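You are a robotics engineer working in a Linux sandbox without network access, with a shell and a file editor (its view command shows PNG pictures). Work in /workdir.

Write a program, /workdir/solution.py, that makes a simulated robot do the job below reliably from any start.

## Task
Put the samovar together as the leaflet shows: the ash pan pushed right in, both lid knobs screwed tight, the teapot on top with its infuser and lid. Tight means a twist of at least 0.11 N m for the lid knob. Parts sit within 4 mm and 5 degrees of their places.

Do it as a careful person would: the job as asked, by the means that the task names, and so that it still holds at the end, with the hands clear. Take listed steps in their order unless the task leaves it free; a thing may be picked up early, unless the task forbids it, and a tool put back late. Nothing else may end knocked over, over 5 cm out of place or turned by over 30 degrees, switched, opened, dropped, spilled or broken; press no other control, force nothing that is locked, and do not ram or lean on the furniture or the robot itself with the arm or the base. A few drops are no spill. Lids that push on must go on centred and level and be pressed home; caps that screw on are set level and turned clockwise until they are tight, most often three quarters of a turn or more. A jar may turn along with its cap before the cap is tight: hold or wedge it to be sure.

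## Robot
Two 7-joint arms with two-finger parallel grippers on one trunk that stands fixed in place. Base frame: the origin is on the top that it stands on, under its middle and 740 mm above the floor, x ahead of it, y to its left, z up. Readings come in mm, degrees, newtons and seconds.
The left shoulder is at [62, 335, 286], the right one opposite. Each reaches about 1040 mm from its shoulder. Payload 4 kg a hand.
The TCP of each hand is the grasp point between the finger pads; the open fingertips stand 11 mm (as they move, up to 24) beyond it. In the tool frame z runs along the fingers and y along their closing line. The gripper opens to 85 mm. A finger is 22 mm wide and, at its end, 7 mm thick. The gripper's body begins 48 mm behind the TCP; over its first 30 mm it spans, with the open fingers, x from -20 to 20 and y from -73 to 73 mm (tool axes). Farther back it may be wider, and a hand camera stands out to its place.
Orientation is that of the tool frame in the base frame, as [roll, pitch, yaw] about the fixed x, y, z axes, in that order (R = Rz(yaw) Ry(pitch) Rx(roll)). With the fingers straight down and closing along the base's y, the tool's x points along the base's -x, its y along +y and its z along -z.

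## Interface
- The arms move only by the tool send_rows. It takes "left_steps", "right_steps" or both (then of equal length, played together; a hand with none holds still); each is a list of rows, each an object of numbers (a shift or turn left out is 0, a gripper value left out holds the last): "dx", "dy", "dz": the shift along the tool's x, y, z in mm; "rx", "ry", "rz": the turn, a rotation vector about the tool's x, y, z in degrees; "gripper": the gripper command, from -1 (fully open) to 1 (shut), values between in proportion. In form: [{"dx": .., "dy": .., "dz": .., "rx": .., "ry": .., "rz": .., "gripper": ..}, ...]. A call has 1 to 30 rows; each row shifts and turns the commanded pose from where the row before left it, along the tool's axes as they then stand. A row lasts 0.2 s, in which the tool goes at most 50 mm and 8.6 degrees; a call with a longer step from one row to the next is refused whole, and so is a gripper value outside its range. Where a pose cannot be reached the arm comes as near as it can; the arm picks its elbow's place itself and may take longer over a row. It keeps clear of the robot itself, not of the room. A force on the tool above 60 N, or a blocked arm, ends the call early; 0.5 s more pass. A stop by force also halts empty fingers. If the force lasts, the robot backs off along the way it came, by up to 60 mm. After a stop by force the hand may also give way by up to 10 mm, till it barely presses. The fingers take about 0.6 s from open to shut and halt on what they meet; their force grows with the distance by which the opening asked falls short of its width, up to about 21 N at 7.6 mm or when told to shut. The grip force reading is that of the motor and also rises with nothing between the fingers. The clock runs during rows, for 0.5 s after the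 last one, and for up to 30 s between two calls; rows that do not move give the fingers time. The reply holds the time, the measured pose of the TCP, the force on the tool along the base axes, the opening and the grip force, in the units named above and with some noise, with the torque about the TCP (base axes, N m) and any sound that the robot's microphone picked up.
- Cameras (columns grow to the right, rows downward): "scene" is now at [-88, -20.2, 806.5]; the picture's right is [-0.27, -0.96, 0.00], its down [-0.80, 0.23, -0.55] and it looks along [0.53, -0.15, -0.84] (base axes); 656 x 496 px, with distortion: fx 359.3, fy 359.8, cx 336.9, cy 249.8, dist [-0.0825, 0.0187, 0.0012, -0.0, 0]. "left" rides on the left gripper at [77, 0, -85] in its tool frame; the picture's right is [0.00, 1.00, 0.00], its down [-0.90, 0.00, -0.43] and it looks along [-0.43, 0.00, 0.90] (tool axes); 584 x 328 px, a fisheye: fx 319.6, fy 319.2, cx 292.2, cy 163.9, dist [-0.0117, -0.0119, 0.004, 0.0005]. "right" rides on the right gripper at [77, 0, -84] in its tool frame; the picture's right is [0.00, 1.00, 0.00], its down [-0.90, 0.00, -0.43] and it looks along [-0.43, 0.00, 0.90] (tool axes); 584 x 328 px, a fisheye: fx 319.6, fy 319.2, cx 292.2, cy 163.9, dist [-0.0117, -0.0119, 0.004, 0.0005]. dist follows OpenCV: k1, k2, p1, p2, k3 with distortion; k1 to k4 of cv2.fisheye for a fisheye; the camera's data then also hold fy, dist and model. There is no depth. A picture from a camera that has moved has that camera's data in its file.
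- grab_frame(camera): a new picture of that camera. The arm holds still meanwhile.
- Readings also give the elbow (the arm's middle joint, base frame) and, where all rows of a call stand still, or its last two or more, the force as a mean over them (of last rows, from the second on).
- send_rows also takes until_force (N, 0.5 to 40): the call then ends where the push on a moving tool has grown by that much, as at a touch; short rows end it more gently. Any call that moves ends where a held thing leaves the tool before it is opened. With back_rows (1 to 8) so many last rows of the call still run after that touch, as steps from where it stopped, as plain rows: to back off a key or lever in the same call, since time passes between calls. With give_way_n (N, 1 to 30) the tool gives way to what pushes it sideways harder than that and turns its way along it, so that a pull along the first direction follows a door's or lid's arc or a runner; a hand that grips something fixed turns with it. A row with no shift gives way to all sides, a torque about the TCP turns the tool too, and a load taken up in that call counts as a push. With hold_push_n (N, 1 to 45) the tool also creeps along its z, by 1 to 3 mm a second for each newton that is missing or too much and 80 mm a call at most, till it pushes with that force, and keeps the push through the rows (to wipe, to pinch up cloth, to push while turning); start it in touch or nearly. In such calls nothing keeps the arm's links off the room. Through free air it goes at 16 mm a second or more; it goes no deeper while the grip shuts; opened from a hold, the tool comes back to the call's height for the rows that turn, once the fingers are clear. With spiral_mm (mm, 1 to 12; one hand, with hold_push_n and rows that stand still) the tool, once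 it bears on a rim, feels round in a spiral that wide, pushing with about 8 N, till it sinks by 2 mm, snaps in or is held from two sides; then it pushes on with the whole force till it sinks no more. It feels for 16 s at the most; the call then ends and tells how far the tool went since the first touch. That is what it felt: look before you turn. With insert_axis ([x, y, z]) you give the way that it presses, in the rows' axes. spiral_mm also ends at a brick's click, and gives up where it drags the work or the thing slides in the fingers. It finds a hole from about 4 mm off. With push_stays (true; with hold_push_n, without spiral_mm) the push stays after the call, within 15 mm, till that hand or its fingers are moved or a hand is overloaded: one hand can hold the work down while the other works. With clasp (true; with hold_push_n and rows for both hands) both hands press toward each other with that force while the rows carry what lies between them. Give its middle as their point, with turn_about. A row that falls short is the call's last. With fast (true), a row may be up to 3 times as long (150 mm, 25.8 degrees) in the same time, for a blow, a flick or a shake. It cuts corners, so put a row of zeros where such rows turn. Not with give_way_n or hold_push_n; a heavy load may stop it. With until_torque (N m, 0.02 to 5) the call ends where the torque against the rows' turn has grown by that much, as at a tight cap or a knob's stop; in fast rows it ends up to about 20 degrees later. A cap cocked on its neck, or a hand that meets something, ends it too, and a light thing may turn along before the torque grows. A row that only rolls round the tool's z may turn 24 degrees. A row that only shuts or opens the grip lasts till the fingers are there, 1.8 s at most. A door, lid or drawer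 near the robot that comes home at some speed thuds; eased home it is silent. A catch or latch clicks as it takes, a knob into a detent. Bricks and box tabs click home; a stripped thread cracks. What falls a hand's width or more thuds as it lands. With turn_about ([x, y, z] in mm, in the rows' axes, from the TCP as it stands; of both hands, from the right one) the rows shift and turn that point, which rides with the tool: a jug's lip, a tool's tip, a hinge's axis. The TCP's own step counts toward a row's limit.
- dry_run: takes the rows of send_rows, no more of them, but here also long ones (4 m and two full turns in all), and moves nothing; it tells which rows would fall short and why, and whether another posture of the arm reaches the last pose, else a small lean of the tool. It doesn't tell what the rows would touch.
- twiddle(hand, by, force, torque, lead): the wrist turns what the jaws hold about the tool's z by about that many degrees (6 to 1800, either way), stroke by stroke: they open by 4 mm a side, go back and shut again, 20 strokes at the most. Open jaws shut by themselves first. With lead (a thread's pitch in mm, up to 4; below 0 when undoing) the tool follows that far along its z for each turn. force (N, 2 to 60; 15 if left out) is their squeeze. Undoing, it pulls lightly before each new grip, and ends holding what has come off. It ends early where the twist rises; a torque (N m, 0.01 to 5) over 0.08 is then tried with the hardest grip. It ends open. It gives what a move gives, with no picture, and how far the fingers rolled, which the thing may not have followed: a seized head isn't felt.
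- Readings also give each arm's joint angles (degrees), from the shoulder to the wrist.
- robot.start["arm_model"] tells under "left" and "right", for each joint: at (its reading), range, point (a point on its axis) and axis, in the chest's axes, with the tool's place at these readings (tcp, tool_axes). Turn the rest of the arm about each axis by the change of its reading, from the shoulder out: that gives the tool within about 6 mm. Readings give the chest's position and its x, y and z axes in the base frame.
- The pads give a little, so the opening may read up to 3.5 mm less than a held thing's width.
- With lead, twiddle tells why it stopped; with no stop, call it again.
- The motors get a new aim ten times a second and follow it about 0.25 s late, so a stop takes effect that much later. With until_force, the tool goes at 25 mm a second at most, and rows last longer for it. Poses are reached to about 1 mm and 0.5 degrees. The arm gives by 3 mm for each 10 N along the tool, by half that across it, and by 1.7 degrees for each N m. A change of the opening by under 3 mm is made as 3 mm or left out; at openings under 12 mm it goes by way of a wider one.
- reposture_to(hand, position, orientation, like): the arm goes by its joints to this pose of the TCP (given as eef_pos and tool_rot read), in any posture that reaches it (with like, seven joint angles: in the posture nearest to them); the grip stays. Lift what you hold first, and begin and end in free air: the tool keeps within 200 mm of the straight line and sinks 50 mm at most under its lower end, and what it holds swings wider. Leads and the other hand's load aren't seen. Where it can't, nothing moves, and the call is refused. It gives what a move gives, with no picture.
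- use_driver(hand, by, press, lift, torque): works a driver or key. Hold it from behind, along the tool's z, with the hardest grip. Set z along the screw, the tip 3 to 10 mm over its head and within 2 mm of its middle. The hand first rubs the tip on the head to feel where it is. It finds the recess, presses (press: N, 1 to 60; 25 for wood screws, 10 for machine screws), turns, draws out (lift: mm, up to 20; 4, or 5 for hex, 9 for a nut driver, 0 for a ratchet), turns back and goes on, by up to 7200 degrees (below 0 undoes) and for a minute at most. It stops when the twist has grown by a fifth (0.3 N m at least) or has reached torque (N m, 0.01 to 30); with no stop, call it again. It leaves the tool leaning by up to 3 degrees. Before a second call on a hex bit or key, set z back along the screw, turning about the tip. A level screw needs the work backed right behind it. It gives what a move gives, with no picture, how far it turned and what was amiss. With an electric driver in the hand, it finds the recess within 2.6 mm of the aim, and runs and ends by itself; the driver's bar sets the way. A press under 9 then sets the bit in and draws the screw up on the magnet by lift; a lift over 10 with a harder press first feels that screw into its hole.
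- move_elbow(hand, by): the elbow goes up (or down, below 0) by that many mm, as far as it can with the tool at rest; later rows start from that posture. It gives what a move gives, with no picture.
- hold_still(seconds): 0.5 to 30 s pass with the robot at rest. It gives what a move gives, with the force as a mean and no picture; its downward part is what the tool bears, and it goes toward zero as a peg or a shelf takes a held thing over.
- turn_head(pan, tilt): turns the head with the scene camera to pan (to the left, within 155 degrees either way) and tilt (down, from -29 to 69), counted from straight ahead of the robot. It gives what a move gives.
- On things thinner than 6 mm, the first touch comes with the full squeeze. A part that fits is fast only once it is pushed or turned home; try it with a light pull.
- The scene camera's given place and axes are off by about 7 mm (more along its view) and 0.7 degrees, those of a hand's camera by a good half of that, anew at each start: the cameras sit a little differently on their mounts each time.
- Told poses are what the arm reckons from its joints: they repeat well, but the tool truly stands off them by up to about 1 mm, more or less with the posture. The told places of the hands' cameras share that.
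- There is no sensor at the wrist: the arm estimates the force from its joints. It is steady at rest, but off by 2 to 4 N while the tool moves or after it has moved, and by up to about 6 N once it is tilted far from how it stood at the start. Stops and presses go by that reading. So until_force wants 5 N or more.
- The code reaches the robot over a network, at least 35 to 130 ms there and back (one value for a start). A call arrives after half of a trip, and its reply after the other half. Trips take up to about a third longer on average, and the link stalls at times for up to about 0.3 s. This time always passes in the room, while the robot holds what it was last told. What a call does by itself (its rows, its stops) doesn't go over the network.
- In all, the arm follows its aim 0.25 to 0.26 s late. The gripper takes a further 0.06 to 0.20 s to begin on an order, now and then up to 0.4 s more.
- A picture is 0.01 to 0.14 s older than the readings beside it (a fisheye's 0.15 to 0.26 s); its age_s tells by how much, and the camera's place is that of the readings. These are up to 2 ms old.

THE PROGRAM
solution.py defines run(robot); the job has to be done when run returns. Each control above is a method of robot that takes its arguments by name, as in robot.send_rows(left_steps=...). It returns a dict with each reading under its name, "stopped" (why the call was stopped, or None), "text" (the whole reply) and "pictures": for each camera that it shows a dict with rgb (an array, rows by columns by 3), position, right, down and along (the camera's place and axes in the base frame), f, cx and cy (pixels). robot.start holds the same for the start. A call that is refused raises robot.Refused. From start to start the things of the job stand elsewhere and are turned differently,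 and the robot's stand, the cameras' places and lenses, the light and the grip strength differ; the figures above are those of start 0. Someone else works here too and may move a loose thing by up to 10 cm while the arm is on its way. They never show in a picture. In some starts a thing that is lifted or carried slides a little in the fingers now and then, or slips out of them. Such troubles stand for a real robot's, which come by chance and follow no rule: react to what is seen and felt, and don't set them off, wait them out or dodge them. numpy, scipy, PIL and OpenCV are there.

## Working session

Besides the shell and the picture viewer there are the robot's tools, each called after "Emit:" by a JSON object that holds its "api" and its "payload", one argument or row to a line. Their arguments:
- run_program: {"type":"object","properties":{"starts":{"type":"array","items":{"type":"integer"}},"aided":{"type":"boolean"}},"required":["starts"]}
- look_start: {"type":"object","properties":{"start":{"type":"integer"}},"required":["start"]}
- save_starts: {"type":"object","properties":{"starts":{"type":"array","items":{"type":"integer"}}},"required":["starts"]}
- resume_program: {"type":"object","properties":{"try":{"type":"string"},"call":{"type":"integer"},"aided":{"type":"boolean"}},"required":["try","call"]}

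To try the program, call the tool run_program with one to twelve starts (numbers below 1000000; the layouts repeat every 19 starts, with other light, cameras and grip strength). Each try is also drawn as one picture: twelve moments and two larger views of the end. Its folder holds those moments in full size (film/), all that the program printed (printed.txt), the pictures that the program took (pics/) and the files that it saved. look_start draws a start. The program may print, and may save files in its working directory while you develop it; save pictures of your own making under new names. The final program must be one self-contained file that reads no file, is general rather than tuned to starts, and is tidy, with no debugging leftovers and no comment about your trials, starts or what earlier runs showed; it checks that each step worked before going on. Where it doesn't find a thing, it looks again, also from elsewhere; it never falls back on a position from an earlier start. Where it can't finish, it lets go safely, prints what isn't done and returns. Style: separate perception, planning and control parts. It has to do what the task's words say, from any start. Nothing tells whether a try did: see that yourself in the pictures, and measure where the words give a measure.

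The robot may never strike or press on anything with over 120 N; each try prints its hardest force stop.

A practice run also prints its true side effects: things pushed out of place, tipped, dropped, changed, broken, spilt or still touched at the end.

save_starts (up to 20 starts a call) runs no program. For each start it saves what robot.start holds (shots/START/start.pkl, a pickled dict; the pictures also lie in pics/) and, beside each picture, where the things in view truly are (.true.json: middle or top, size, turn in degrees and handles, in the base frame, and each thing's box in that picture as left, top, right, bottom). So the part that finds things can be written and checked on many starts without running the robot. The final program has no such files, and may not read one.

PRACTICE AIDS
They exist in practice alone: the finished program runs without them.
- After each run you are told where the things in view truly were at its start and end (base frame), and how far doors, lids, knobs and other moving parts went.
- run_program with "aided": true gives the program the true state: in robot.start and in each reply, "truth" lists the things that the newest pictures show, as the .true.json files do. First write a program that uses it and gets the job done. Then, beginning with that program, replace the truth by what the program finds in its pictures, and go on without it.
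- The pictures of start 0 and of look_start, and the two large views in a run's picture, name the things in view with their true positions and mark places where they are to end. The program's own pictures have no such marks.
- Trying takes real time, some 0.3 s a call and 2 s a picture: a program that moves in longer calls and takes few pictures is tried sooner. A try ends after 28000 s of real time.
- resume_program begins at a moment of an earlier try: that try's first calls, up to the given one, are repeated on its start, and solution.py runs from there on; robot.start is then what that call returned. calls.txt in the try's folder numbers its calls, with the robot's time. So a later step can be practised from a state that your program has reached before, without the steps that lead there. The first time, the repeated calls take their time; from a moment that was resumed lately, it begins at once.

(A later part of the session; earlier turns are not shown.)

```bash
cd /workdir; cat src/b_shape.py; cat dev/kin0.py; cat dev/params.py
```

```text
from a_base import *  # DEV

# ======================================================================================
# Models
# ======================================================================================

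TABLE, COPPER, BRASS, WOOD, TEAL, BLACK, BROWN, IRON, STEEL, CREAM, HOLLOW, ANY = range(12)


class Shape:
    """Turned and boxy pieces that rays can be cast at and whose edges can be listed."""

    def __init__(self):
        self.cones, self.discs, self.rings, self.boxes, self.lines = [], [], [], [], []

    def lathe(self, profile, origin=(0, 0, 0), axis=Z):
        """Adds a turned piece. Each profile point (r, h, material) gives the material up to the next one."""
        line = [*origin, *unit(axis)]
        for (r0, h0, material), (r1, h1, _) in zip(profile, profile[1:]):
            if abs(h1 - h0) < 1e-6:
                self.discs.append([*line, h0, min(r0, r1), max(r0, r1), material])
            else:
                self.cones.append([*line, h0, h1, r0, r1, material])
        self.rings += [[*line, h, r] for r, h in dict.fromkeys(point[:2] for point in profile) if r > 0]
        return self

    def tube(self, points, radii, material):
        for a, b, r0, r1 in zip(points, points[1:], radii, radii[1:]):
            d = np.subtract(b, a)
            n = np.linalg.norm(d)
            self.lathe([(0, 0, material), (r0, 0, material), (r1, n, material), (0, n, material)], a, d)
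        return self

    def box(self, low, high, material, T=np.eye(4)):
        T, half = T @ pose(np.add(low, high) / 2), np.abs(np.subtract(high, low)) / 2
        self.boxes.append([*T[:3, 3], *T[:3, :3].ravel(), *half, material])
        corners = list(itertools.product((-1, 1), repeat=3))
        self.lines += [apply(T, half * [a, b]) for a, b in itertools.combinations(corners, 2) if np.dot(a, b) == 1]
        return self

    def done(self):
        self.cones, self.discs = np.reshape(self.cones, (-1, 11)), np.reshape(self.discs, (-1, 10))
        self.rings, self.boxes = np.reshape(self.rings, (-1, 8)), np.reshape(self.boxes, (-1, 16))
        self.lines = np.reshape(self.lines, (-1, 2, 3))
        self.hull = np.vstack([self.ring_points(8.0)[0], self.lines.reshape(-1, 3)])
        self.centre = (self.hull.min(0) + self.hull.max(0)) / 2
        self.radius = np.linalg.norm(self.hull - self.centre, axis=1).max()
        return self

    def ring_points(self, spacing):
        counts = np.maximum(8, 2 * np.pi * self.rings[:, 7] / spacing).astype(int)
        ring = np.repeat(self.rings, counts, axis=0)
        a = 2 * np.pi * fractions(counts)[:, None]
        u = unit(np.cross(ring[:, 3:6], [0.13, 0.98, 0.17]))
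        v = np.cross(ring[:, 3:6], u)
        centres = ring[:, :3] + ring[:, 3:6] * ring[:, 6:7]
        return centres + ring[:, 7:] * (np.cos(a) * u + np.sin(a) * v), np.cos(a) * v - np.sin(a) * u

    def edges(self, eye, spacing):
        """Points and directions of all that may show as an edge from the eye."""
        o, a, h0, h1, r0, r1 = self.cones[:, :3], self.cones[:, 3:6], *self.cones[:, 6:10].T
        h = np.sum((eye - o) * a, 1)
        out = eye - o - a * h[:, None]
        cos = (r0 + (r1 - r0) * (h - h0) / (h1 - h0)) / (np.linalg.norm(out, axis=1) + 1e-9)
        lines, seen = [self.lines], np.abs(cos) < 1
        for side in (1, -1):
            w = unit(out) * cos[:, None] + side * np.cross(a, unit(out)) * np.sqrt(np.maximum(0, 1 - cos ** 2))[:, None]
            ends = [o + a * height[:, None] + w * r[:, None] for height, r in ((h0, r0), (h1, r1))]
            lines.append(np.stack(ends, 1)[seen])
        lines = np.vstack(lines)
        counts = np.round(np.linalg.norm(lines[:, 1] - lines[:, 0], axis=1) / spacing).astype(int)
        line = np.repeat(lines, counts, axis=0)
        way = line[:, 1] - line[:, 0]
        points, tangents = self.ring_points(spacing)
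        return np.vstack([points, line[:, 0] + way * fractions(counts)[:, None]]), np.vstack([tangents, unit(way)])

    def cast(self, eye, rays):
        """Distance, material and normal of the first surface that each ray meets."""
        depth, material, normal = np.full(len(rays), np.inf), np.full(len(rays), ANY), np.zeros((len(rays), 3))
        ahead = self.centre - eye
        near = np.flatnonzero(ahead @ ahead - np.maximum(0, rays @ ahead) ** 2 < (self.radius + 1) ** 2)
        with np.errstate(divide="ignore", invalid="ignore"):
            for pieces, meet in ((self.cones, self.meet_cones), (self.discs, self.meet_discs),
                                 (self.boxes, self.meet_boxes)):
                if len(pieces) and len(near):
                    t, index, n = meet(eye, rays[near])
                    first = t < depth[near]
                    at = near[first]
                    depth[at], material[at], normal[at] = t[first], pieces[index[first], -1], n[first]
        return depth, material, normal * -np.sign(np.sum(normal * rays, 1))[:, None]

    def meet_cones(self, eye, rays):
        o, a, h0, h1, r0, r1 = eye - self.cones[:, :3], self.cones[:, 3:6], *self.cones[:, 6:10].T
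        slope, h, rate = (r1 - r0) / (h1 - h0), np.sum(o * a, 1), rays @ a.T
        r = r0 + slope * (h - h0)
        A, B = 1 - rate ** 2 * (1 + slope ** 2), rays @ o.T - rate * (h + r * slope)
        root = np.sqrt(B ** 2 - A * (np.sum(o * o, 1) - h ** 2 - r ** 2))
        both = np.stack([(-B - root) / A, (-B + root) / A])
        height = h + both * rate
        t, index = first_hit(np.where((both > 0) & ((height - h0) * (height - h1) <= 0), both, np.inf).min(0))
        hit, a = o[index] + rays * t[:, None], a[index]
        return t, index, unit(unit(hit - a * np.sum(hit * a, 1)[:, None]) - a * slope[index, None])

    def meet_discs(self, eye, rays):
        o, a, h0, r0, r1 = eye - self.discs[:, :3], self.discs[:, 3:6], *self.discs[:, 6:9].T
        t = (h0 - np.sum(o * a, 1)) / (rays @ a.T)
        square = np.sum(o * o, 1) + 2 * t * (rays @ o.T) + t ** 2 - h0 ** 2
        t, index = first_hit(np.where((t > 0) & (square >= r0 ** 2) & (square <= r1 ** 2), t, np.inf))
        return t, index, a[index]

    def meet_boxes(self, eye, rays):
        R, half = self.boxes[:, 3:12].reshape(-1, 3, 3), self.boxes[:, 12:15]
        o = np.einsum("bi,bij->bj", eye - self.boxes[:, :3], R)
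        d = (rays @ R.transpose(1, 0, 2).reshape(3, -1)).reshape(len(rays), -1, 3) + 1e-12
        enter, leave = (-np.sign(d) * half - o) / d, (np.sign(d) * half - o) / d
        t = enter.max(2)
        t, index = first_hit(np.where((t > 0) & (t < leave.min(2)), t, np.inf))
        return t, index, R[index, :, enter[np.arange(len(rays)), index].argmax(1)]


def fractions(counts):
    """For runs of these lengths, how far along its run each element lies."""
    return (np.arange(counts.sum()) - np.repeat(np.cumsum(counts) - counts, counts) + 0.5) / np.repeat(counts, counts)


def first_hit(t):
    return t.min(1), t.argmin(1)
from a_base import *

def spin_matrices(axis, angles):
    K = np.cross(np.eye(3), axis)
    a = np.radians(angles)[:, None, None]
    return np.eye(3) + np.sin(a) * K + (1 - np.cos(a)) * (K @ K)


class Arm:
    """Kinematics of one arm; joint angles come as arrays of shape (n, 7)."""

    def __init__(self, model, chest):
        points, axes = np.array(model["point"], float), unit(model["axis"])
        tool = pose(model["tcp"], Rotation.from_matrix(np.array(model["tool_axes"]).T).as_matrix())
        for i, angle in enumerate(model["at"]):
            back = pose(points[i]) @ turn(axes[i], -angle) @ pose(-points[i])
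            points[i + 1:], axes[i + 1:] = apply(back, points[i + 1:]), axes[i + 1:] @ back[:3, :3].T
            tool = back @ tool
        self.points, self.axes, self.tool = apply(chest, points), axes @ chest[:3, :3].T, chest @ tool
        self.signs = np.sign(self.axes[:, 1] + self.axes[:, 2])
        self.low, self.high = np.array(model["range"], float).T
        self.shoulder = self.points[1]
        self.upper, self.fore = self.points[3, 2] - self.points[1, 2], self.points[5, 2] - self.points[3, 2]
        self.hand = self.tool[2, 3] - self.points[5, 2]

    def forward(self, q):
        """Joint points, joint axes and the tool's pose."""
        q = np.atleast_2d(q)
        R, p = np.tile(np.eye(3), (len(q), 1, 1)), np.tile(self.points[0], (len(q), 1))
        points, axes = np.empty((len(q), 7, 3)), np.empty((len(q), 7, 3))
        links = np.diff(np.vstack([self.points, self.tool[:3, 3]]), axis=0)
        for i in range(7):
            points[:, i], axes[:, i] = p, R @ self.axes[i]
            R = R @ spin_matrices(self.axes[i], q[:, i])
            p = p + R @ links[i]
        T = np.tile(np.eye(4), (len(q), 1, 1))
        T[:, :3, :3], T[:, :3, 3] = R @ self.tool[:3, :3], p
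        return points, axes, T

    def tool_pose(self, q):
        return self.forward(q)[2][0]

    def slack(self, q):
        """How far the joints are from their ends."""
        return np.minimum(q - self.low, self.high - q).min(axis=-1)

    def refine(self, q, T, rounds=5):
        """The postures nearest to q that put the tool at T, and which of them do."""
        q = np.array(q, float, ndmin=2)
        for i in range(rounds + 1):
            points, axes, now = self.forward(q)
            D = T[..., :3, :3] @ now[:, :3, :3].transpose(0, 2, 1)
            twist = 0.5 * np.stack([D[:, 2, 1] - D[:, 1, 2], D[:, 0, 2] - D[:, 2, 0], D[:, 1, 0] - D[:, 0, 1]], 1)
            error = np.hstack([T[..., :3, 3] - now[:, :3, 3], 300 * twist])
            done = np.linalg.norm(error, axis=1) < 0.3
            if i == rounds or done.all():
                return q, done
            J = np.concatenate([np.cross(axes, now[:, None, :3, 3] - points), 300 * axes], axis=2)
            step = J @ np.linalg.solve(J.transpose(0, 2, 1) @ J + 20 * np.eye(6), error[..., None])
            q += np.clip(np.degrees(step[..., 0]), -15, 15)

    def postures(self, T, slack=6.0, swivels=np.arange(-100, 101, 12.5)):
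        """Postures that put the tool at T, for a row of elbow places."""
        reach = T[:3, 3] - self.hand * T[:3, 2] - self.shoulder
        span = np.linalg.norm(reach)
        if not 200 < span < self.upper + self.fore - 4:
            return np.empty((0, 7))
        along = reach / span
        up = unit(Z - along * along[2] + 1e-6 * X)
        foot = (span ** 2 + self.upper ** 2 - self.fore ** 2) / (2 * span)
        a = np.radians(swivels)[:, None]
        elbow = foot * along + np.sqrt(self.upper ** 2 - foot ** 2) * (np.cos(a) * up + np.sin(a) * np.cross(along, up))
        found = []
        for side in (1, -1):
            q1 = np.degrees(np.arctan2(side * elbow[:, 1], side * elbow[:, 0]))
            q2 = side * np.degrees(np.arccos(elbow[:, 2] / self.upper))
            R = spin_matrices(Z, q1) @ spin_matrices(Y, q2)
            fore = np.einsum("nji,nj->ni", R, unit(reach - elbow))
            q3, q4 = np.degrees(np.arctan2(fore[:, 1], fore[:, 0])), np.degrees(np.arccos(fore[:, 2]))
            R = R @ spin_matrices(Z, q3) @ spin_matrices(Y, q4)
            W = R.transpose(0, 2, 1) @ T[:3, :3] @ self.tool[:3, :3].T
            for flip in (1, -1):
                q5 = np.degrees(np.arctan2(flip * W[:, 1, 2], flip * W[:, 0, 2]))
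                q6 = flip * np.degrees(np.arccos(np.clip(W[:, 2, 2], -1, 1)))
                q7 = np.degrees(np.arctan2(flip * W[:, 2, 1], -flip * W[:, 2, 0]))
                found.append(np.column_stack([q1, q2, q3, q4, q5, q6, q7]) * self.signs)
        q = np.vstack(found)
        q = q[self.slack(q) > slack - 4]
        if not len(q):
            return q
        q, done = self.refine(q, T)
        return q[done & (self.slack(q) > slack)]
from b_shape import *
# parametric shapes for measuring: name -> (defaults, builder)
def boiler(p):
    s=Shape();b=p['b']
    s.box((-b,-b,p['zb0']),(-p['sw'],b,p['zb1']),BRASS)
    s.box((p['sw'],-b,p['zb0']),(b,b,p['zb1']),BRASS)
    s.box((-b,-b,p['s1']),(b,b,p['zb1']),BRASS).box((-b,-b,p['zb0']),(b,b,p['s0']),BRASS)
    s.box((-p['sw'],-b+.2,p['s0']),(p['sw'],b-1,p['s1']),HOLLOW).box((-b,b-1,p['zb0']),(b,b,p['zb1']),BRASS)
    s.lathe([(p['r0'],p['zb1'],COPPER),(p['r1'],p['z1'],COPPER),(p['r2'],p['z2'],COPPER),(p['r2'],p['z3'],COPPER),(p['r4'],p['z4'],COPPER),(p['r5'],p['zt'],COPPER),(p['r6'],p['zt'],IRON),(p['r6'],70,IRON),(p['r7'],p['z7'],STEEL),(p['rc'],p['z7'],STEEL),(p['rc'],180,STEEL),(p['rci'],180,HOLLOW),(p['rci'],60,HOLLOW),(0,60,HOLLOW)])
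    zt=p['ztap'];xs=-p['xs']
    s.tube([(-65,0,zt),(xs,0,zt)],[p['rp'],p['rp']],BRASS)
    s.lathe([(0,p['zs0'],BRASS),(p['rs'],p['zs0'],BRASS),(p['rs'],p['zs1'],BRASS),(p['rsi'],p['zs1'],HOLLOW),(p['rsi'],zt+7.5,HOLLOW),(0,zt+7.5,HOLLOW)],(xs,0,0))
    s.tube([(xs,0,zt),(-p['x1'],0,p['zz1']),(-p['x2'],0,p['zz2']),(-p['x3'],0,p['zz3'])],[p['rq']]*4,BRASS)
    return s.done()
def lid(p):
    s=Shape().lathe([(p['rk'],0,COPPER),(p['rk'],p['z0'],COPPER),(p['R'],p['z0'],COPPER),(p['R'],p['z1'],COPPER),(p['rc'],p['z2'],COPPER),(p['rc'],p['z3'],COPPER),(p['ri'],p['z3'],COPPER),(p['ri'],p['z4'],COPPER),(p['rk']-2,p['z0'],COPPER),(p['rk']-2,0,COPPER),(p['rk'],0,COPPER)])
    for x in (-p['xs'],p['xs']):
        s.lathe([(p['rb'],8,BRASS),(p['rb'],p['zb'],BRASS),(p['rs'],p['zb'],BRASS),(p['rs'],p['zs'],BRASS),(0,p['zs'],BRASS)],(x,0,0))
    return s.done()
def insert(p):
    return Shape().lathe([(0,0,IRON),(p['r0'],0,IRON),(p['r'],p['z0'],IRON),(p['r'],p['z1'],IRON),(p['R'],p['z1'],IRON),(p['R'],p['z2'],IRON),(p['R2'],p['H'],IRON),(p['ri'],p['H'],HOLLOW),(p['ri'],5,HOLLOW),(0,5,HOLLOW)]).done()
def ring(p):
    return Shape().lathe([(p['ri0'],0,BRASS),(p['R'],0,BRASS),(p['R'],p['H'],BRASS),(p['ri'],p['H'],BRASS),(p['ri0'],0,BRASS)]).done()
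def infuser(p):
    return Shape().lathe([(0,0,STEEL),(p['r0'],0,STEEL),(p['r'],p['z0'],STEEL),(p['r'],p['z1'],STEEL),(p['R'],p['z1'],STEEL),(p['R'],p['H'],STEEL),(p['ri'],p['H'],IRON),(p['ri'],4,STEEL),(0,4,STEEL)]).done()
def potlid(p):
    return Shape().lathe([(0,0,TEAL),(p['r0'],0,TEAL),(p['r0'],p['z0'],TEAL),(p['R'],p['z0'],TEAL),(p['R'],p['z1'],TEAL),(p['r2'],p['z2'],TEAL),(p['rk'],p['z3'],BLACK),(p['rk'],p['z4'],BLACK),(p['rt'],p['H'],BLACK),(0,p['H'],BLACK)]).done()
def teapot(p):
    s=Shape().lathe([(0,0,TEAL),(p['rf'],0,TEAL),(p['rf'],p['zf'],TEAL),(p['r0'],p['zf'],TEAL),(p['r1'],p['z1'],CREAM),(p['r2'],p['z2'],TEAL),(p['r3'],p['z3'],TEAL),(p['r4'],p['z4'],TEAL),(p['r5'],p['z5'],TEAL),(p['rn'],p['z6'],TEAL),(p['rn'],p['H'],CREAM),(p['ri'],p['H'],ANY),(p['ri'],10,ANY),(0,10,ANY)])
    s.tube([(-p['sx%d'%i],0,p['sz%d'%i]) for i in range(4)],[p['sr0'],p['sr0'],p['sr'],p['sr']],TEAL)
    s.tube([(p['hx%d'%i],0,p['hz%d'%i]) for i in range(6)],[p['hr']]*6,BLACK)
    return s.done()
def knob(p):
    return Shape().lathe([(0,8,HOLLOW),(p['ri'],8,HOLLOW),(p['ri'],0,BRASS),(p['rb'],0,BRASS),(p['rb'],p['z0'],BLACK),(p['r0'],p['z0'],BLACK),(p['R'],p['z1'],BLACK),(p['R'],p['z2'],BLACK),(p['rt'],p['H'],BLACK),(0,p['H'],BLACK)]).done()
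def handle(p):
    s=Shape().lathe([(0,0,BRASS),(p['r0'],0,BRASS),(p['r'],p['z0'],BRASS),(p['r'],p['z1'],BRASS),(p['R'],p['z1'],BRASS),(p['R'],p['z2'],BRASS),(0,p['z2'],BRASS)])
    return s.box((-p['t'],-p['w'],p['z3']),(p['t'],p['w'],p['H']),BROWN).done()
def pan(p):
    s=Shape();w,t,L,H=p['w'],p['t'],p['L'],p['H'];z0=p['z0']
    s.box((-w,0,z0),(w,L,z0+2),BLACK).box((-w,0,z0),(-w+t,L,H),BLACK).box((w-t,0,z0),(w,L,H),BLACK).box((-w,L-t,z0),(w,L,H),BLACK).box((-w,0,z0),(w,t,H),BLACK)
    s.box((-p['nw'],L,p['n0']),(p['nw'],p['L2'],p['n1']),BLACK)
    s.box((-p['pw'],-p['pt'],p['pz0']),(p['pw'],0,p['pH']),BRASS).box((-p['hw'],-p['hl'],p['h0']),(p['hw'],-p['pt'],p['h1']),BROWN)
    return s.done()
def block(p):
    return Shape().box((-80,-22,0),(80,22,p['H']),WOOD).lathe([(p['R'],p['H'],WOOD),(p['R'],30,WOOD),(p['ri'],30,BROWN),(p['ri'],17,BROWN),(0,17,BROWN)],(-p['x'],0,0)).done()
P={
'boiler':dict(b=70,zb0=8,zb1=43.0,sw=22.5,s0=13.0,s1=40,r0=58,r1=67,z1=55,r2=71.5,z2=70,z3=140,r4=72,z4=143,r5=70,zt=160,r6=67,r7=56,z7=50,rc=22.5,rci=19.5,ztap=75.0,xs=120,rp=7,zs0=63.0,rs=11,zs1=88,rsi=5.3,x1=145,zz1=75,x2=151,zz2=69,x3=152,zz3=54,rq=5),
'lid':dict(rk=65.0,z0=6,R=72.0,z1=8.5,rc=28,z2=15.5,z3=30,ri=24,z4=14,xs=54,rb=6.5,zb=20,rs=2.7,zs=32),
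'insert':dict(r0=16,r=18.0,z0=2.4,z1=90,R=22.5,z2=101,R2=21.6,H=102,ri=15),
'ring':dict(ri0=24,R=29,H=32,ri=24.5),
'infuser':dict(r0=17.5,r=21,z0=5,z1=39,R=26,H=51,ri=19),
'potlid':dict(r0=16,z0=6,R=26,z1=8,r2=16.4,z2=12.0,rk=7.5,z3=14.1,z4=28,rt=5.0,H=31),
'teapot':dict(rf=23,zf=5,r0=29.7,r1=38,z1=17,r2=40,z2=25,r3=39.5,z3=37,r4=36,z4=47,r5=30,z5=56,rn=26,z6=60,H=72,ri=22,sx0=39,sz0=26.0,sx1=60,sz1=30.5,sx2=67,sz2=54.0,sx3=76,sz3=61.5,sr0=5,sr=5,hx0=27,hz0=50,hx1=49,hz1=52.3,hx2=58,hz2=47.7,hx3=61,hz3=37.9,hx4=56,hz4=23.8,hx5=35.0,hz5=20.8,hr=4),
'knob':dict(ri=3.5,rb=8.5,z0=11.5,r0=8.7,R=11,z1=14.5,z2=29,rt=8.0,H=33),
'handle':dict(r0=4,r=4.7,z0=1.5,z1=21.5,R=8,z2=24,t=3.8,w=15,z3=25.5,H=47),
'pan':dict(w=22,t=3,L=57,H=23,z0=0.3,pw=29,pt=3,pz0=0.3,pH=28,hw=7,hl=42,h0=8,h1=22.0,nw=20,L2=63,n0=2,n1=21),
'block':dict(H=16,R=10,ri=5.3,x=56),
}
B=dict(boiler=boiler,lid=lid,insert=insert,ring=ring,infuser=infuser,potlid=potlid,teapot=teapot,knob=knob,handle=handle,pan=pan,block=block)
NAMES={'samovar boiler':'boiler','ash pan':'pan','tap handle':'handle','charcoal insert':'insert','boiler lid':'lid','teapot ring':'ring','enamel teapot':'teapot','tea infuser':'infuser','teapot lid':'potlid','lid knob':'knob','small parts block':'block','samovar leaflet':'leaflet'}
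```

```bash
cd /workdir; cat dev/measure.py; cat dev/plan0.py; cat dev/mlib.py; cat dev/rect.py; cat dev/fit1.py; cat solution.py
```

```text
import sys;sys.path[:0]=['/workdir/src','/workdir/dev']
from params import *
import rect,json,glob,pickle
class V:
    def __init__(s,f):
        s.c=c=rect.load(f);s.name=f.split('/')[-1][:-4];s.cam=f.split('/')[-3]+s.name[3:]
        s.T0=pose(c['position'],Rotation.from_matrix(np.array([c['right'],c['down'],c['along']]).T).as_matrix());s.T=s.T0
        s.img=cv2.GaussianBlur((c['rgb'].astype(np.float32)/255)**2.2,(0,0),0.6)
        s.mask=np.ones(s.img.shape[:2],np.uint8)
        if c['model']=='fisheye':
            for poly in ([(168,210),(196,212),(196,262),(165,328),(25,328),(55,280),(125,275)],[(392,212),(428,212),(470,280),(535,280),(560,328),(425,328),(392,262)]):
                cv2.fillPoly(s.mask,[np.array(poly)],0)
        s.mask=cv2.erode(s.mask,np.ones((7,7),np.uint8),borderValue=0)
    def proj(s,P):
        c=dict(s.c,position=s.T[:3,3],right=s.T[:3,0],down=s.T[:3,1],along=s.T[:3,2]);return rect.proj(c,P)
def outline(v,shape,T,others=(),sp=3.0):
    eye=v.T[:3,3];e=apply(inverse(T),eye)
    mm=np.linalg.norm(e-shape.centre)/v.c['f']
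    P,t=shape.edges(e,sp*mm);idx=np.arange(len(P))
    W=apply(T,P);uv=v.proj(W);H,Wd=v.mask.shape
    ok=(uv[:,0]>0)&(uv[:,0]<Wd-1)&(uv[:,1]>0)&(uv[:,1]<H-1)
    ok[ok]=v.mask[uv[ok,1].astype(int),uv[ok,0].astype(int)]>0
    P,t,idx=P[ok],t[ok],idx[ok];d=np.linalg.norm(P-e,axis=1);ray=unit(P-e);side=unit(np.cross(ray,t))
    a=shape.cast(e,unit(ray+side*3e-4));b=shape.cast(e,unit(ray-side*3e-4))
    near=np.minimum(a[0],b[0])
    with np.errstate(invalid='ignore'):
        jump=~(np.abs(a[0]-b[0])<3)
    ok=(np.maximum(a[0],b[0])>d-1.5)&(np.abs(near-d)<5)&(jump|(a[1]!=b[1])|(np.sum(a[2]*b[2],1)<0.7))&(np.abs(np.sum(ray*t,1))<.95)
    for sh,To in others:
        I=inverse(To)@T
        ok&=sh.cast(apply(I,e),ray@I[:3,:3].T)[0]>d-1
    W=apply(T,P[ok]);uv=v.proj(W);tt=unit(v.proj(W+0.1*t[ok]@T[:3,:3].T)-uv)
    return P[ok],(idx[ok],e,sp*mm),W,uv,np.c_[tt[:,1],-tt[:,0]],((a[1]!=b[1])|jump)[ok]
def search(v,uv,n,R):
    s=np.arange(-R-1,R+1.01,0.5);Q=(uv[:,None]+n[:,None]*s[None,:,None]).astype(np.float32)
    tt=np.c_[-n[:,1],n[:,0]].astype(np.float32)[:,None]
    pr=sum(cv2.remap(v.img,(Q+k*tt)[...,0],(Q+k*tt)[...,1],cv2.INTER_LINEAR,borderMode=cv2.BORDER_REPLICATE) for k in (-1,0,1))/3
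    g=np.linalg.norm(pr[:,2:]-pr[:,:-2],axis=2);s=s[1:-1];gam=255*g/2.2/(pr[:,1:-1].mean(2)+.005)**.545
    pk=(g[:,1:-1]>=g[:,:-2])&(g[:,1:-1]>g[:,2:])&(gam[:,1:-1]>8)
    sc=pk*np.sqrt(gam[:,1:-1])*np.exp(-.5*(s[1:-1]/(R*.6))**2)
    i=sc.argmax(1)+1;k=np.arange(len(g));a,b,c=g[k,i-1],g[k,i],g[k,i+1]
    return s[i]+0.25*(a-c)/np.minimum(a-2*b+c,-1e-9),np.where(sc.max(1)>0,gam[k,i],0)
def truth_pose(t,shape):
    R=rotation(Z,t['yaw'])@rotation(X,t['tilt'])
    return pose(np.array(t['centre'])-R@shape.centre,R)
def draw(v,things,k,sc=3,size=None):
    name,sh,T=things[k]
    P,t,W,uv,n,st=outline(v,sh,T,[(s,To) for j,(nm,s,To) in enumerate(things) if j!=k and j in v.own],2.0)
    c=v.proj(apply(T,sh.centre));h=np.abs(v.proj(apply(T,sh.hull))-c).max()*1.1
    S=size or 480;sc=S/2/h
    M=np.array([[sc,0,S/2-sc*c[0]],[0,sc,S/2-sc*c[1]]])
    im=cv2.warpAffine((255*(v.c['bgr']/255.)**.7).astype(np.uint8),M,(S,S),flags=cv2.INTER_CUBIC)
    for p,s_ in zip(uv@M[:,:2].T+M[:,2],st): cv2.circle(im,(int(p[0]*16),int(p[1]*16)),14,(0,255,0) if s_ else (255,0,255),-1,cv2.LINE_AA,4)
    cv2.putText(im,v.name+' '+name,(3,14),0,.5,(0,255,255),1)
    return im
def sheet(ims,cols,out):
    ims=ims+[ims[0]*0]*(-len(ims)%cols)
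    cv2.imwrite(out,np.vstack([np.hstack(ims[i:i+cols]) for i in range(0,len(ims),cols)]))

def bundle(vs,th,P,rounds=(5,4,3,2.5,2,2),fixed=(),maxd=330,only=None):
    import scipy.sparse as sp_
    cams={v.cam:np.eye(4) for v in vs};loc={id(v):np.eye(4) for v in vs}
    P0={n:dict(p) for n,p in P.items()}
    col={};n=0
    def slot(k,m):
        nonlocal n
        col[k]=n;n+=m
    for c in cams: slot(c,6)
    for v in vs: slot(id(v),6)
    for k in range(len(th)): slot(('t',k),3)
    for nm in P: slot(nm,len(P[nm]))
    def vec(T): return np.r_[T[:3,3],rotvec(T[:3,:3])]
    for R in rounds:
        H=np.zeros((n,n));g=np.zeros(n);res={}
        pert={nm:[B[nm](dict(P[nm],**{k:P[nm][k]+1e-4})) for k in P[nm]] for nm in {t[0] for t in th}}
        for v in vs:
            v.T=v.T0@cams[v.cam]@loc[id(v)]
            for k,(nm,sh,T) in enumerate(th):
                if np.linalg.norm(apply(T,sh.centre)-v.T[:3,3])>maxd or k not in v.own: continue
                Pl,(idx,e,sp),W,uv,nn,st=outline(v,sh,T,[(s,To) for j,(_,s,To) in enumerate(th) if j!=k and j in v.own])
                if len(W)<10: continue
                off,stg=search(v,uv,nn,R)
                w=np.minimum(stg/40,1)*np.where(st,1,.4)/(1+(off/(R/4))**2)
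                G=np.stack([np.sum((v.proj(W+.01*a)-uv)*nn,1)/.01 for a in np.eye(3)],1)
                Gc=G@v.T[:3,:3];Pc=apply(inverse(v.T),W)
                Jc=-np.c_[Gc,np.cross(Pc,Gc)*np.pi/180]
                Jt=np.c_[G[:,:2],np.cross(W-T[:3,3],G)[:,2]*np.pi/180]
                Js=np.zeros((len(W),len(P[nm])));base=sh.edges(e,sp)[0]
                for j,s2 in enumerate(pert[nm]):
                    Q=s2.edges(e,sp)[0]
                    if Q.shape==base.shape:
                        dd=(Q[idx]-Pl)/1e-4
                        if np.abs(dd).max()<30: Js[:,j]=np.sum(dd@T[:3,:3].T*G,1)
                J=np.c_[Jc,Jc,Jt,Js];c=np.r_[col[v.cam]+np.arange(6),col[id(v)]+np.arange(6),col['t',k]+np.arange(3),col[nm]+np.arange(Js.shape[1])]
                H[np.ix_(c,c)]+=J.T@(J*w[:,None]);g[c]+=J.T@(w*off);res.setdefault(nm,[]).append(np.abs(off[stg>20]))
        def prior(k,x,sig):
            c=col[k]+np.arange(len(x));H[c,c]+=1/np.array(sig)**2;g[c]-=x/np.array(sig)**2
        for c in cams: prior(c,vec(cams[c]),[3]*3+[.4]*3)
        for v in vs: prior(id(v),vec(loc[id(v)]),[.15]*3+[.03]*3)
        for k in range(len(th)): prior(('t',k),np.zeros(3),[2,2,2])
        for nm in P: prior(nm,np.array([P[nm][k]-P0[nm][k] for k in P[nm]]),[.001 if (nm,k) in fixed else 1.5 for k in P[nm]])
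        x=np.linalg.solve(H,g)
        def upd(T,d): return T@pose(d[:3],Rotation.from_rotvec(d[3:6],degrees=True).as_matrix())
        for c in cams: cams[c]=upd(cams[c],x[col[c]:])
        for v in vs: loc[id(v)]=upd(loc[id(v)],x[col[id(v)]:]);v.T=v.T0@cams[v.cam]@loc[id(v)]
        for nm in P:
            for j,k in enumerate(P[nm]): P[nm][k]+=x[col[nm]+j]
        for k,(nm,sh,T) in enumerate(th):
            d=x[col['t',k]:];th[k]=(nm,B[nm](P[nm]),pose(T[:3,3]+[d[0],d[1],0],rotation(Z,d[2])@T[:3,:3]))
        print(R,{k:round(float(np.median(np.concatenate(r))),2) for k,r in res.items()})
    for c in cams: print(c,np.round(vec(cams[c]),2))
    print('view rms',np.round(np.std([vec(l) for l in loc.values()],0),2))
    for nm in P: print(repr(nm)+':dict('+','.join('%s=%.1f'%kv for kv in P[nm].items())+'),')
from kin0 import *
@dataclass
class Block:
    name:str; T:np.ndarray; half:tuple; round:bool=False
    def distance(s,P):
        L=np.abs((P-s.T[:3,3])@s.T[:3,:3])
        if s.round: d=np.stack([np.hypot(L[...,0],L[...,1])-s.half[0],L[...,2]-s.half[2]],-1)
        else: d=L-s.half
        return np.linalg.norm(np.maximum(d,0),axis=-1)+np.minimum(d.max(-1),0)
def hand_balls(op=85):
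    b=[(0,0,-125,42),(0,0,-100,42),(82,0,-97,30),(50,0,-125,25),(45,25,-165,32),(45,-25,-165,32)]
    for s in (1,-1):
        b+=[(0,s*52,-65,24),(0,s*20,-65,24),(0,s*(op/2+14),-38,17),(0,s*(op/2+6),-15,13),(0,s*(op/2+4),6,12)]
    return np.array(b,float)
LINK=[(0,1,0.0,50),(0,1,.5,50),(1,3,0,60),(1,3,.15,52),(1,3,.3,50),(1,3,.45,50),(1,3,.6,50),(1,3,.75,50),(1,3,.88,55),(3,5,0,62),(3,5,.2,52),(3,5,.4,46),(3,5,.6,44),(3,5,.8,46),(5,6,0,52),(5,6,.35,46),(5,6,.7,42),(5,6,1,42)]
def balls(arm,q,op=85):
    P,A,T=arm.forward(q)
    c=np.stack([P[:,a]*(1-s)+P[:,b]*s for a,b,s,r in LINK],1)
    h=hand_balls(op)
    c2=np.einsum('nij,kj->nki',T[:,:3,:3],h[:,:3])+T[:,None,:3,3]
    return np.concatenate([c,c2],1),np.r_[[l[3] for l in LINK],h[:,3]]
class Plan:
    def __init__(s,st,wall):
        ch=pose(st['chest position'],np.array(st['chest axes']).T)
        s.A={h:Arm(st['arm_model'][h],ch) for h in HANDS}
        s.blocks=[Block('table',shift(z=-50),(3000,3000,50)),Block('mast',shift(-50,0,450),(160,50,450))]
        p,a=wall
        s.blocks.append(Block('wall',pose(p,rotation(Z,a))@shift(y=500),(3000,500,3000)))
        for t in st['truth']:
            s.blocks.append(Block(t['name'],pose(t['centre'],rotation(Z,t['yaw'])),np.array(t['size'])/2+(6 if t['tilt'] else 0)))
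        s.rng=np.random.default_rng(0)
    def clear(s,h,q,qo):
        c,r=balls(s.A[h],q)
        o='left' if h=='right' else 'right'
        co,ro=balls(s.A[o],qo)
        d=np.full(len(c),1e3)
        for b in s.blocks: d=np.minimum(d,(b.distance(c[:,3:])-r[3:]).min(1))
        d=np.minimum(d,(np.linalg.norm(c[:,3:,None]-co[0],axis=-1)-r[3:,None]-ro).min((1,2))-10)
        own=np.vstack([c[0,:3],c[0,:1]-[0,0,100]])
        d=np.minimum(d,(np.linalg.norm(c[:,14:,None]-own,axis=-1)-r[14:,None]-60).min((1,2)))
        d=np.minimum(d,(np.linalg.norm(c[:,17:,None]-c[:,None,3:8],axis=-1)-r[17:,None]-50).min((1,2)))
        return d
    def free(s,h,a,b,qo,m):
        n=int(np.abs(a-b).max()/2.5)+2
        return s.clear(h,np.linspace(a,b,n),qo).min()>m
    def path(s,h,a,b,qo):
        m=min(20,s.clear(h,np.array([a,b]),qo).min()-3)
        if s.free(h,a,b,qo,m): return [b]
        for sc in (15,25,40,60):
            v=a+(b-a)*s.rng.uniform(0,1,(200,1))+s.rng.normal(0,sc,(200,7))
            v=v[(s.A[h].slack(v)>5)&(s.clear(h,v,qo)>m)]
            v=v[np.argsort(np.linalg.norm(v-a,axis=1)+np.linalg.norm(v-b,axis=1))]
            fa=[];fb=[]
            for x in v[:60]:
                A_,B_=s.free(h,a,x,qo,m),s.free(h,x,b,qo,m)
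                if A_ and B_: return [x,b]
                if A_: fa.append(x)
                if B_: fb.append(x)
            for x in fa[:8]:
                for y in fb[:8]:
                    if s.free(h,x,y,qo,m): return [x,y,b]
class Drv:
    def __init__(s,robot,wall):
        s.r=robot;s.st=robot.start;s.P=Plan(s.st,wall)
    def q(s,h): return np.array(s.st[h+'_joint angles'])
    def T(s,h): return pose(s.st[h+'_eef_pos'],Rotation.from_euler('xyz',s.st[h+'_tool_rot'],degrees=True).as_matrix())
    def other(s,h): return s.q('left' if h=='right' else 'right')
    def joints(s,h,q):
        path=s.P.path(h,s.q(h),np.array(q,float),s.other(h))
        if path is None: print('no path');return False
        for b in path:
            a=s.q(h);n=int(np.abs(a-b).max()/60)+1
            for x in np.linspace(a,b,n+1)[1:]:
                T=s.P.A[h].tool_pose(x);t0=s.st['time_s']
                try: s.st=s.r.reposture_to(hand=h,position=T[:3,3].tolist(),orientation=Rotation.from_matrix(T[:3,:3]).as_euler('xyz',degrees=True).tolist(),like=x.tolist())
                except s.r.Refused as e: print('refused',e,np.round(x));return False
                (np.abs(s.q(h)-x).max()>6 or s.st['stopped']) and print('  repo',h,np.round(x),'dq',np.round(s.q(h)-x,1),'dt %.1f'%(s.st['time_s']-t0),'span %.0f'%(np.abs(a-b).max()/n),s.st['stopped'] or '')
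        return True
    def best(s,h,Ts,m=20):
        best=None
        for T in Ts:
            q=s.P.A[h].postures(T)
            if not len(q): continue
            q=q[s.P.clear(h,q,s.other(h))>m]
            if not len(q): continue
            c=np.linalg.norm((q-s.q(h))*[1,1,1,1,.6,.6,.3],axis=1)
            i=c.argmin()
            if best is None or c[i]<best[0]: best=(c[i],q[i])
        return best
    def view(s,h,tgt,dist,elev,az):
        from mlib import cam_pose
        v=rotation(Z,az)@np.array([np.cos(np.radians(elev)),0,np.sin(np.radians(elev))])
        Ts=[]
        for roll in range(0,360,30):
            right=rotation(v,roll)@rotation(Z,az)@Y
            p,R=cam_pose(np.array(tgt)+v*dist,-v,right)
            Ts.append(pose(p,R))
        b=s.best(h,Ts,12)
        if b is None: print('no view',tgt,dist,elev,az);return False
        if not s.joints(h,b[1]): return False
        s.st=s.r.hold_still(seconds=0.5)
        s.last=s.r.grab_frame(camera=h)
        print('VIEW',h,tgt,dist,elev,az,s.st['time_s'])
        return True
import numpy as np, time
from scipy.spatial.transform import Rotation as Rot
CAM_P=np.array([77,0,-85.]); 
CAM_R=np.array([[0,1,0],[-0.903,0,-0.4297],[-0.4297,0,0.903]]).T  # columns right, down, along in tool
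def rpy(r): return Rot.from_euler('xyz',r,degrees=True).as_matrix()
def torpy(R): return Rot.from_matrix(R).as_euler('xyz',degrees=True)
def rz(a): return Rot.from_euler('z',a,degrees=True).as_matrix()
def down(yaw):
    # camera on the side of direction yaw+180
    return rz(yaw)@np.diag([-1.,1,-1])
class M:
    def __init__(s,robot):
        s.r=robot; s.st=robot.start
    def pose(s,h): return np.array(s.st[h+'_eef_pos'],float), rpy(s.st[h+'_tool_rot'])
    def rows(s,p0,R0,p1,R1,step=45,ang=8,grip=None):
        rv=Rot.from_matrix(R0.T@R1).as_rotvec(degrees=True)
        n=int(max(1,np.ceil(np.linalg.norm(p1-p0)/step),np.ceil(np.linalg.norm(rv)/ang)))
        out=[];R=R0.copy();dR=Rot.from_rotvec(rv/n,degrees=True).as_matrix()
        for i in range(n):
            d=R.T@(p1-p0)/n
            row=dict(dx=d[0],dy=d[1],dz=d[2],rx=rv[0]/n,ry=rv[1]/n,rz=rv[2]/n)
            row={k:float(v) for k,v in row.items()}
            if grip is not None: row['gripper']=grip
            out.append(row);R=R@dR
        return out
    def send(s,h,rows,**k):
        s.st=s.r.send_rows(**{h+'_steps':rows},**k)
        if s.st['stopped']: print('STOP',s.st['stopped'])
        return s.st
    def go(s,h,p,R=None,step=45,ang=8,grip=None,**k):
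        p0,R0=s.pose(h); R=R0 if R is None else R
        rows=s.rows(p0,R0,np.array(p,float),R,step,ang,grip)
        for i in range(0,len(rows),30):
            s.send(h,rows[i:i+30],**k)
            if s.st['stopped']: break
        p1,R1=s.pose(h)
        print('go',h,np.round(p,1),'err',np.round(p1-p,1),np.round(Rot.from_matrix(R1@R.T).as_rotvec(degrees=True),1),'F',s.st[h+'_contact_force'],'q',s.st[h+'_joint angles'])
    def repo(s,h,p,R,**k):
        try:
            s.st=s.r.reposture_to(hand=h,position=[float(v) for v in p],orientation=[float(v) for v in torpy(R)],**k)
            print('repo',h,np.round(p),s.st[h+'_eef_pos'],s.st[h+'_joint angles'],s.st['stopped']);return True
        except s.r.Refused as e:
            print('refused',e);return False
    def grip(s,h,g): return s.send(h,[{'gripper':g}])
    def pic(s,c): return s.r.grab_frame(camera=c)
def cam_pose(pos,along,right):
    along=np.array(along,float);along/=np.linalg.norm(along)
    right=np.array(right,float);right-=along*(right@along);right/=np.linalg.norm(right)
    Rc=np.array([right,np.cross(along,right),along]).T
    R=Rc@CAM_R.T
    u,_,vt=np.linalg.svd(R);R=u@vt
    return np.array(pos)-R@CAM_P,R
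import cv2,numpy as np,json,sys
def proj(c,P):
    P=np.asarray(P,float)-np.array(c['position'])
    x=P@np.array(c['right']);y=P@np.array(c['down']);z=P@np.array(c['along'])
    k=c['dist']
    if c['model']=='fisheye':
        r=np.hypot(x,y)+1e-9;t=np.arctan2(r,z);td=t*(1+k[0]*t**2+k[1]*t**4+k[2]*t**6+k[3]*t**8)
        return np.stack([c['f']*td*x/r+c['cx'],c['fy']*td*y/r+c['cy']],-1)
    x=x/z;y=y/z;r2=x*x+y*y;s=1+k[0]*r2+k[1]*r2*r2+k[4]*r2**3
    return np.stack([c['f']*(x*s+2*k[2]*x*y+k[3]*(r2+2*x*x))+c['cx'],c['fy']*(y*s+k[2]*(r2+2*y*y)+2*k[3]*x*y)+c['cy']],-1)
def load(f):
    c=json.load(open(f[:-4]+'.json'));c['bgr']=cv2.imread(f);c['rgb']=c['bgr'][...,::-1].copy();return c
def plane(c,o,u,v,w,h,s):
    a,b=np.meshgrid((np.arange(int(w*s))/s-w/2),(np.arange(int(h*s))/s-h/2))
    P=np.array(o)+a[...,None]*np.array(u)+b[...,None]*np.array(v)
    uv=proj(c,P).astype(np.float32)
    return cv2.remap(c['bgr'],uv[...,0],uv[...,1],cv2.INTER_CUBIC)
import sys;sys.path[:0]=['/workdir/src','/workdir/dev']
from measure import *
vs={};th=[];ix={}
for run,st,last in (('006_start17',17,999),('007_start9',9,80)):
    own=set()
    for f in sorted(glob.glob(f'runs/{run}/pics/*.png'))[3:]:
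        k=f.split('/')[-1][:3]
        if int(k)<last: vs[st,k]=V(f);vs[st,k].own=own
    for t in json.load(open(f'shots/{st}/pics/000_scene.true.json'))['things']:
        n=NAMES[t['name']]
        if n=='leaflet':continue
        if t['centre'][:2]==[423,-8]: t['centre'][:2]=[415,60];t['yaw']=32
        sh=B[n](P[n]);own.add(len(th));ix[st,n]=len(th);th.append((n,sh,truth_pose(t,sh)))
bundle(list(vs.values()),th,P,rounds=(6,5,4,4,3,3,2.5,2,2,2),fixed={('pan','t'),('knob','ri'),('lid','rs'),('teapot','z1'),('teapot','ri'),('pan','z0')})
for n,sh,T in th: print(n,np.round(apply(T,sh.centre),1),round(heading(T[:3,0]),1),np.round(np.ptp(sh.hull,axis=0),1),np.round(sh.centre,1))
pickle.dump((P,[(n,T) for n,_,T in th],{k:(v.T,v.own) for k,v in vs.items()}),open('dev/fit17.pkl','wb'))
L=[(9,'008','boiler'),(9,'077','boiler'),(17,'019','boiler'),(9,'048','lid'),(9,'013','pan'),(9,'026','pan'),(17,'243','teapot'),(17,'248','teapot')]
sheet([draw(vs[s,a],th,ix[s,b],size=500) for s,a,b in L],4,'pics/a.png')
import sys,os,time
sys.path[:0]=['/workdir/dev','/workdir/src']
import numpy as np
def run(robot):
    from plan0 import Drv,Block,pose,rotation,Z,frame,X,Y
    np.set_printoptions(suppress=True,linewidth=150)
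    d=Drv(robot,([0,560,0],28))
    tr={t['name']:t for t in robot.start['truth']}
    d.joints('left',[-10,5,0,50,0,100,140])
    b=tr['samovar boiler'];ya=b['yaw'];R=rotation(Z,ya)
    c=np.array(b['centre'])+42.5*R[:,0];c[2]=0
    d.P.blocks=[k for k in d.P.blocks if k.name!='samovar boiler']+[Block('b',pose(c+90*Z,R),(74,74,90),True),Block('b',pose(c+22*Z,R),(70,70,22)),Block('b',pose(c+45*Z-115*R[:,0],R),(42,12,45))]
    for p,dist,el,az in [((0,-70,25),150,30,-90),((0,-70,25),170,20,-60),((0,-70,25),150,35,-130),((0,-50,160),170,10,-90),((0,0,170),190,50,-100),((-120,0,80),150,25,-90),((-120,0,80),140,60,-140)]:
        d.view('right',c+R@p,dist,el,ya+az)
    for n,vs in [('ash pan',[(20,0),(20,180),(20,90),(20,-90),(50,180),(50,0),(30,135),(30,45)]),('lid knob',[(25,-90),(25,90),(88,0)]),('boiler lid',[(12,0),(12,90),(12,-90),(12,45)])]:
        t=tr[n]
        for el,az in vs: d.view('right',t['centre'],190 if 'boiler' in n else 140,el,az+t['yaw'])
    d.view('right',[0,0,150],330,15,-20);d.view('right',[0,0,400],400,0,-60);d.view('right',[-50,0,700],400,-10,-40)
    d.joints('right',[-10,5,0,50,0,100,-140])
    for n,vs in [('enamel teapot',[(15,90),(15,-90),(88,0),(30,0),(30,180)]),('teapot lid',[(15,180+142),(15,270+142)]),('teapot ring',[(60,0),(60,180)])]:
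        t=tr[n]
        for el,az in vs: d.view('left',t['centre'],170 if 'enamel' in n else 130,el,az+t['yaw'])
    d.view('left',c+R@[-120,0,80],140,85,0)
    G=frame([450,-20,480],-Y,Z)
    bb=d.best('left',[G,frame([450,-20,480],-Y-0.3*Z,Z),frame([450,-20,480],-Y-0.6*Z,Z)]);d.joints('left',bb[1]);G=d.T('left');print('G',G.tolist())
    for v in (-G[:3,0],G[:3,0],G[:3,1],-G[:3,1]):
        if d.view('right',G[:3,3]-60*G[:3,2],260,np.degrees(np.arcsin(v[2])),np.degrees(np.arctan2(v[1],v[0]))):
            for g in (0,0.5,1,-1):
                d.st=robot.send_rows(left_steps=[{'gripper':g}]);print(g,d.st['left_opening'],d.st['left_grasp_force']);
                if g in (0,1): robot.grab_frame(camera='right');robot.grab_frame(camera='left')
```

View /workdir/start0/pics/000_scene.png

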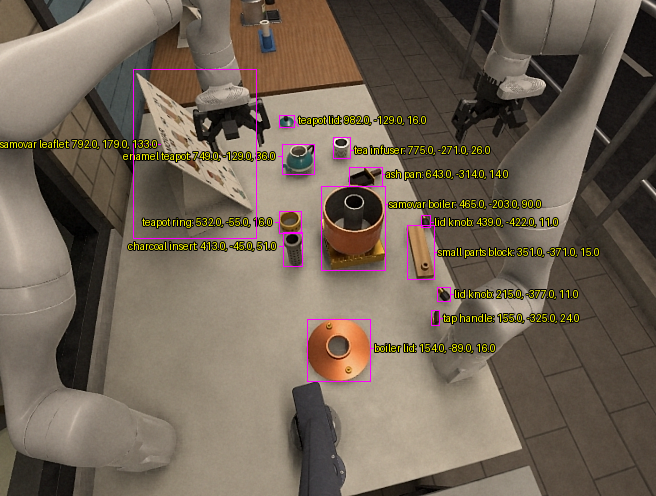

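```bash
cd /workdir; cat shots/0/pics/000_scene.true.json | head -c 5000; ls runs/006_start17/pics | wc -l; ls runs/007_start9/pics | wc -l; cat runs/006_start17/printed.txt | head -50
```

```text
{"time_s": 0.0, "things": [{"name": "samovar boiler", "centre": [465.0, -203.0, 90.0], "size": [229.0, 144.0, 180.0], "yaw": 177.0, "tilt": 0, "foot_top_z": [0.0, 180.0], "box": [321, 186, 385, 270]}, {"name": "ash pan", "centre": [643.0, -314.0, 14.0], "size": [58.0, 105.0, 28.0], "yaw": 13.0, "tilt": 0, "foot_top_z": [0.0, 28.0], "box": [349, 167, 382, 186]}, {"name": "tap handle", "centre": [155.0, -325.0, 24.0], "size": [16.0, 30.0, 47.0], "yaw": 70.0, "tilt": 0, "foot_top_z": [0.0, 47.0], "box": [431, 310, 439, 325]}, {"name": "charcoal insert", "centre": [413.0, -45.0, 51.0], "size": [45.0, 45.0, 102.0], "yaw": -145.0, "tilt": 0, "foot_top_z": [0.0, 102.0], "box": [283, 232, 302, 266]}, {"name": "boiler lid", "centre": [154.0, -89.0, 16.0], "size": [144.0, 144.0, 32.0], "yaw": 8.0, "tilt": 0, "foot_top_z": [0.0, 32.0], "box": [307, 319, 370, 381]}, {"name": "teapot ring", "centre": [532.0, -55.0, 16.0], "size": [58.0, 58.0, 32.0], "yaw": -26.0, "tilt": 0, "foot_top_z": [0.0, 32.0], "box": [279, 211, 301, 233]}, {"name": "enamel teapot", "centre": [749.0, -129.0, 36.0], "size": [146.0, 80.0, 72.0], "yaw": -53.0, "tilt": 0, "foot_top_z": [0.0, 72.0], "box": [282, 144, 314, 174]}, {"name": "tea infuser", "centre": [775.0, -271.0, 26.0], "size": [52.0, 52.0, 51.0], "yaw": -114.0, "tilt": 0, "foot_top_z": [0.0, 51.0], "box": [333, 137, 350, 158]}, {"name": "teapot lid", "centre": [982.0, -129.0, 16.0], "size": [52.0, 52.0, 31.0], "yaw": -6.0, "tilt": 0, "foot_top_z": [0.0, 31.0], "box": [279, 115, 294, 127]}, {"name": "lid knob", "centre": [215.0, -377.0, 11.0], "size": [22.0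, 22.0, 33.0], "yaw": 14.0, "tilt": 90, "foot_top_z": [0.0, 22.0], "box": [437, 287, 450, 301]}, {"name": "lid knob", "centre": [439.0, -422.0, 11.0], "size": [22.0, 22.0, 33.0], "yaw": -11.0, "tilt": 90, "foot_top_z": [0.0, 22.0], "box": [421, 215, 430, 227]}, {"name": "small parts block", "centre": [351.0, -371.0, 15.0], "size": [160.0, 44.0, 30.0], "yaw": -12.0, "tilt": 0, "foot_top_z": [0.0, 30.0], "box": [407, 225, 434, 279]}, {"name": "samovar leaflet", "centre": [792.0, 179.0, 133.0], "size": [420.0, 193.0, 265.0], "yaw": 13.0, "tilt": 0, "foot_top_z": [0.0, 265.0], "box": [133, 69, 256, 238]}]}108
38
VIEW right [np.float64(376.2863073307215), np.float64(281.82568194981053), 170] 220 89 66.0 25.9
VIEW right [np.float64(376.2863073307215), np.float64(281.82568194981053), 110] 300 55 -24.0 30.7
VIEW right [np.float64(376.2863073307215), np.float64(281.82568194981053), 90] 300 20 -24.0 34.1
VIEW right [np.float64(376.2863073307215), np.float64(281.82568194981053), 90] 300 25 -69.0 44.6
no view [np.float64(376.2863073307215), np.float64(281.82568194981053), 30] 190 25 -24.0
no view [np.float64(376.2863073307215), np.float64(281.82568194981053), 30] 190 30 -44.0
VIEW right [np.float64(376.2863073307215), np.float64(281.82568194981053), 90] 300 25 246.0 53.5
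no view [np.float64(376.2863073307215), np.float64(281.82568194981053), 90] 300 40 16.0
no view [329.51159338 176.76795432  60.        ] 160 80 246.0
no view [329.51159338 176.76795432  60.        ] 160 25 -24.0
no view [329.51159338 176.76795432  60.        ] 160 45 -74.0
VIEW right [164.0, -68.0, 16.0] 216.0 88 0 71.8
VIEW right [164.0, -68.0, 16.0] 200 45 -48.0 87.7
no view [164.0, -68.0, 16.0] 200 45 -138.0
no view [164.0, -68.0, 16.0] 200 45 132.0
VIEW right [164.0, -68.0, 16.0] 200 45 42.0 94.3
VIEW right [164.0, -68.0, 16.0] 200 18 -48.0 99.0
no view [164.0, -68.0, 16.0] 200 18 -138.0
no view [164.0, -68.0, 16.0] 200 18 132.0
no view [164.0, -68.0, 16.0] 200 18 42.0
VIEW right [147.0, 196.0, 51.0] 201.0 88 0 108.4
no view [147.0, 196.0, 51.0] 150 45 177.0
no view [147.0, 196.0, 51.0] 150 45 87.0
no view [147.0, 196.0, 51.0] 150 45 357.0
VIEW right [147.0, 196.0, 51.0] 150 45 267.0 127.4
no view [147.0, 196.0, 51.0] 150 18 177.0
no view [147.0, 196.0, 51.0] 150 18 87.0
no view [147.0, 196.0, 51.0] 150 18 357.0
no view [147.0, 196.0, 51.0] 150 18 267.0
VIEW right [221.0, -175.0, 24.0] 174.0 88 0 135.7
VIEW right [221.0, -175.0, 24.0] 150 45 139.0 153.2
VIEW right [221.0, -175.0, 24.0] 150 45 49.0 159.8
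VIEW right [221.0, -175.0, 24.0] 150 45 319.0 166.8
no view [221.0, -175.0, 24.0] 150 45 229.0
no view [221.0, -175.0, 24.0] 150 18 139.0
no view [221.0, -175.0, 24.0] 150 18 49.0
VIEW right [221.0, -175.0, 24.0] 150 18 319.0 172.3
no view [221.0, -175.0, 24.0] 150 18 229.0
VIEW right [423.0, -8.0, 11.0] 161.0 88 0 180.3
VIEW right [423.0, -8.0, 11.0] 150 45 142.0 186.0
VIEW right [423.0, -8.0, 11.0] 150 45 52.0 191.8
VIEW right [423.0, -8.0, 11.0] 150 45 322.0 199.4
VIEW right [423.0, -8.0, 11.0] 150 45 232.0 205.8
no view [423.0, -8.0, 11.0] 150 18 142.0
no view [423.0, -8.0, 11.0] 150 18 52.0
VIEW right [423.0, -8.0, 11.0] 150 18 322.0 213.8
no view [423.0, -8.0, 11.0] 150 18 232.0
VIEW right [335.0, -99.0, 15.0] 215.0 88 0 221.3
VIEW right [335.0, -99.0, 15.0] 200 45 30.0 228.8
VIEW right [335.0, -99.0, 15.0] 200 45 -60.0 233.9
```

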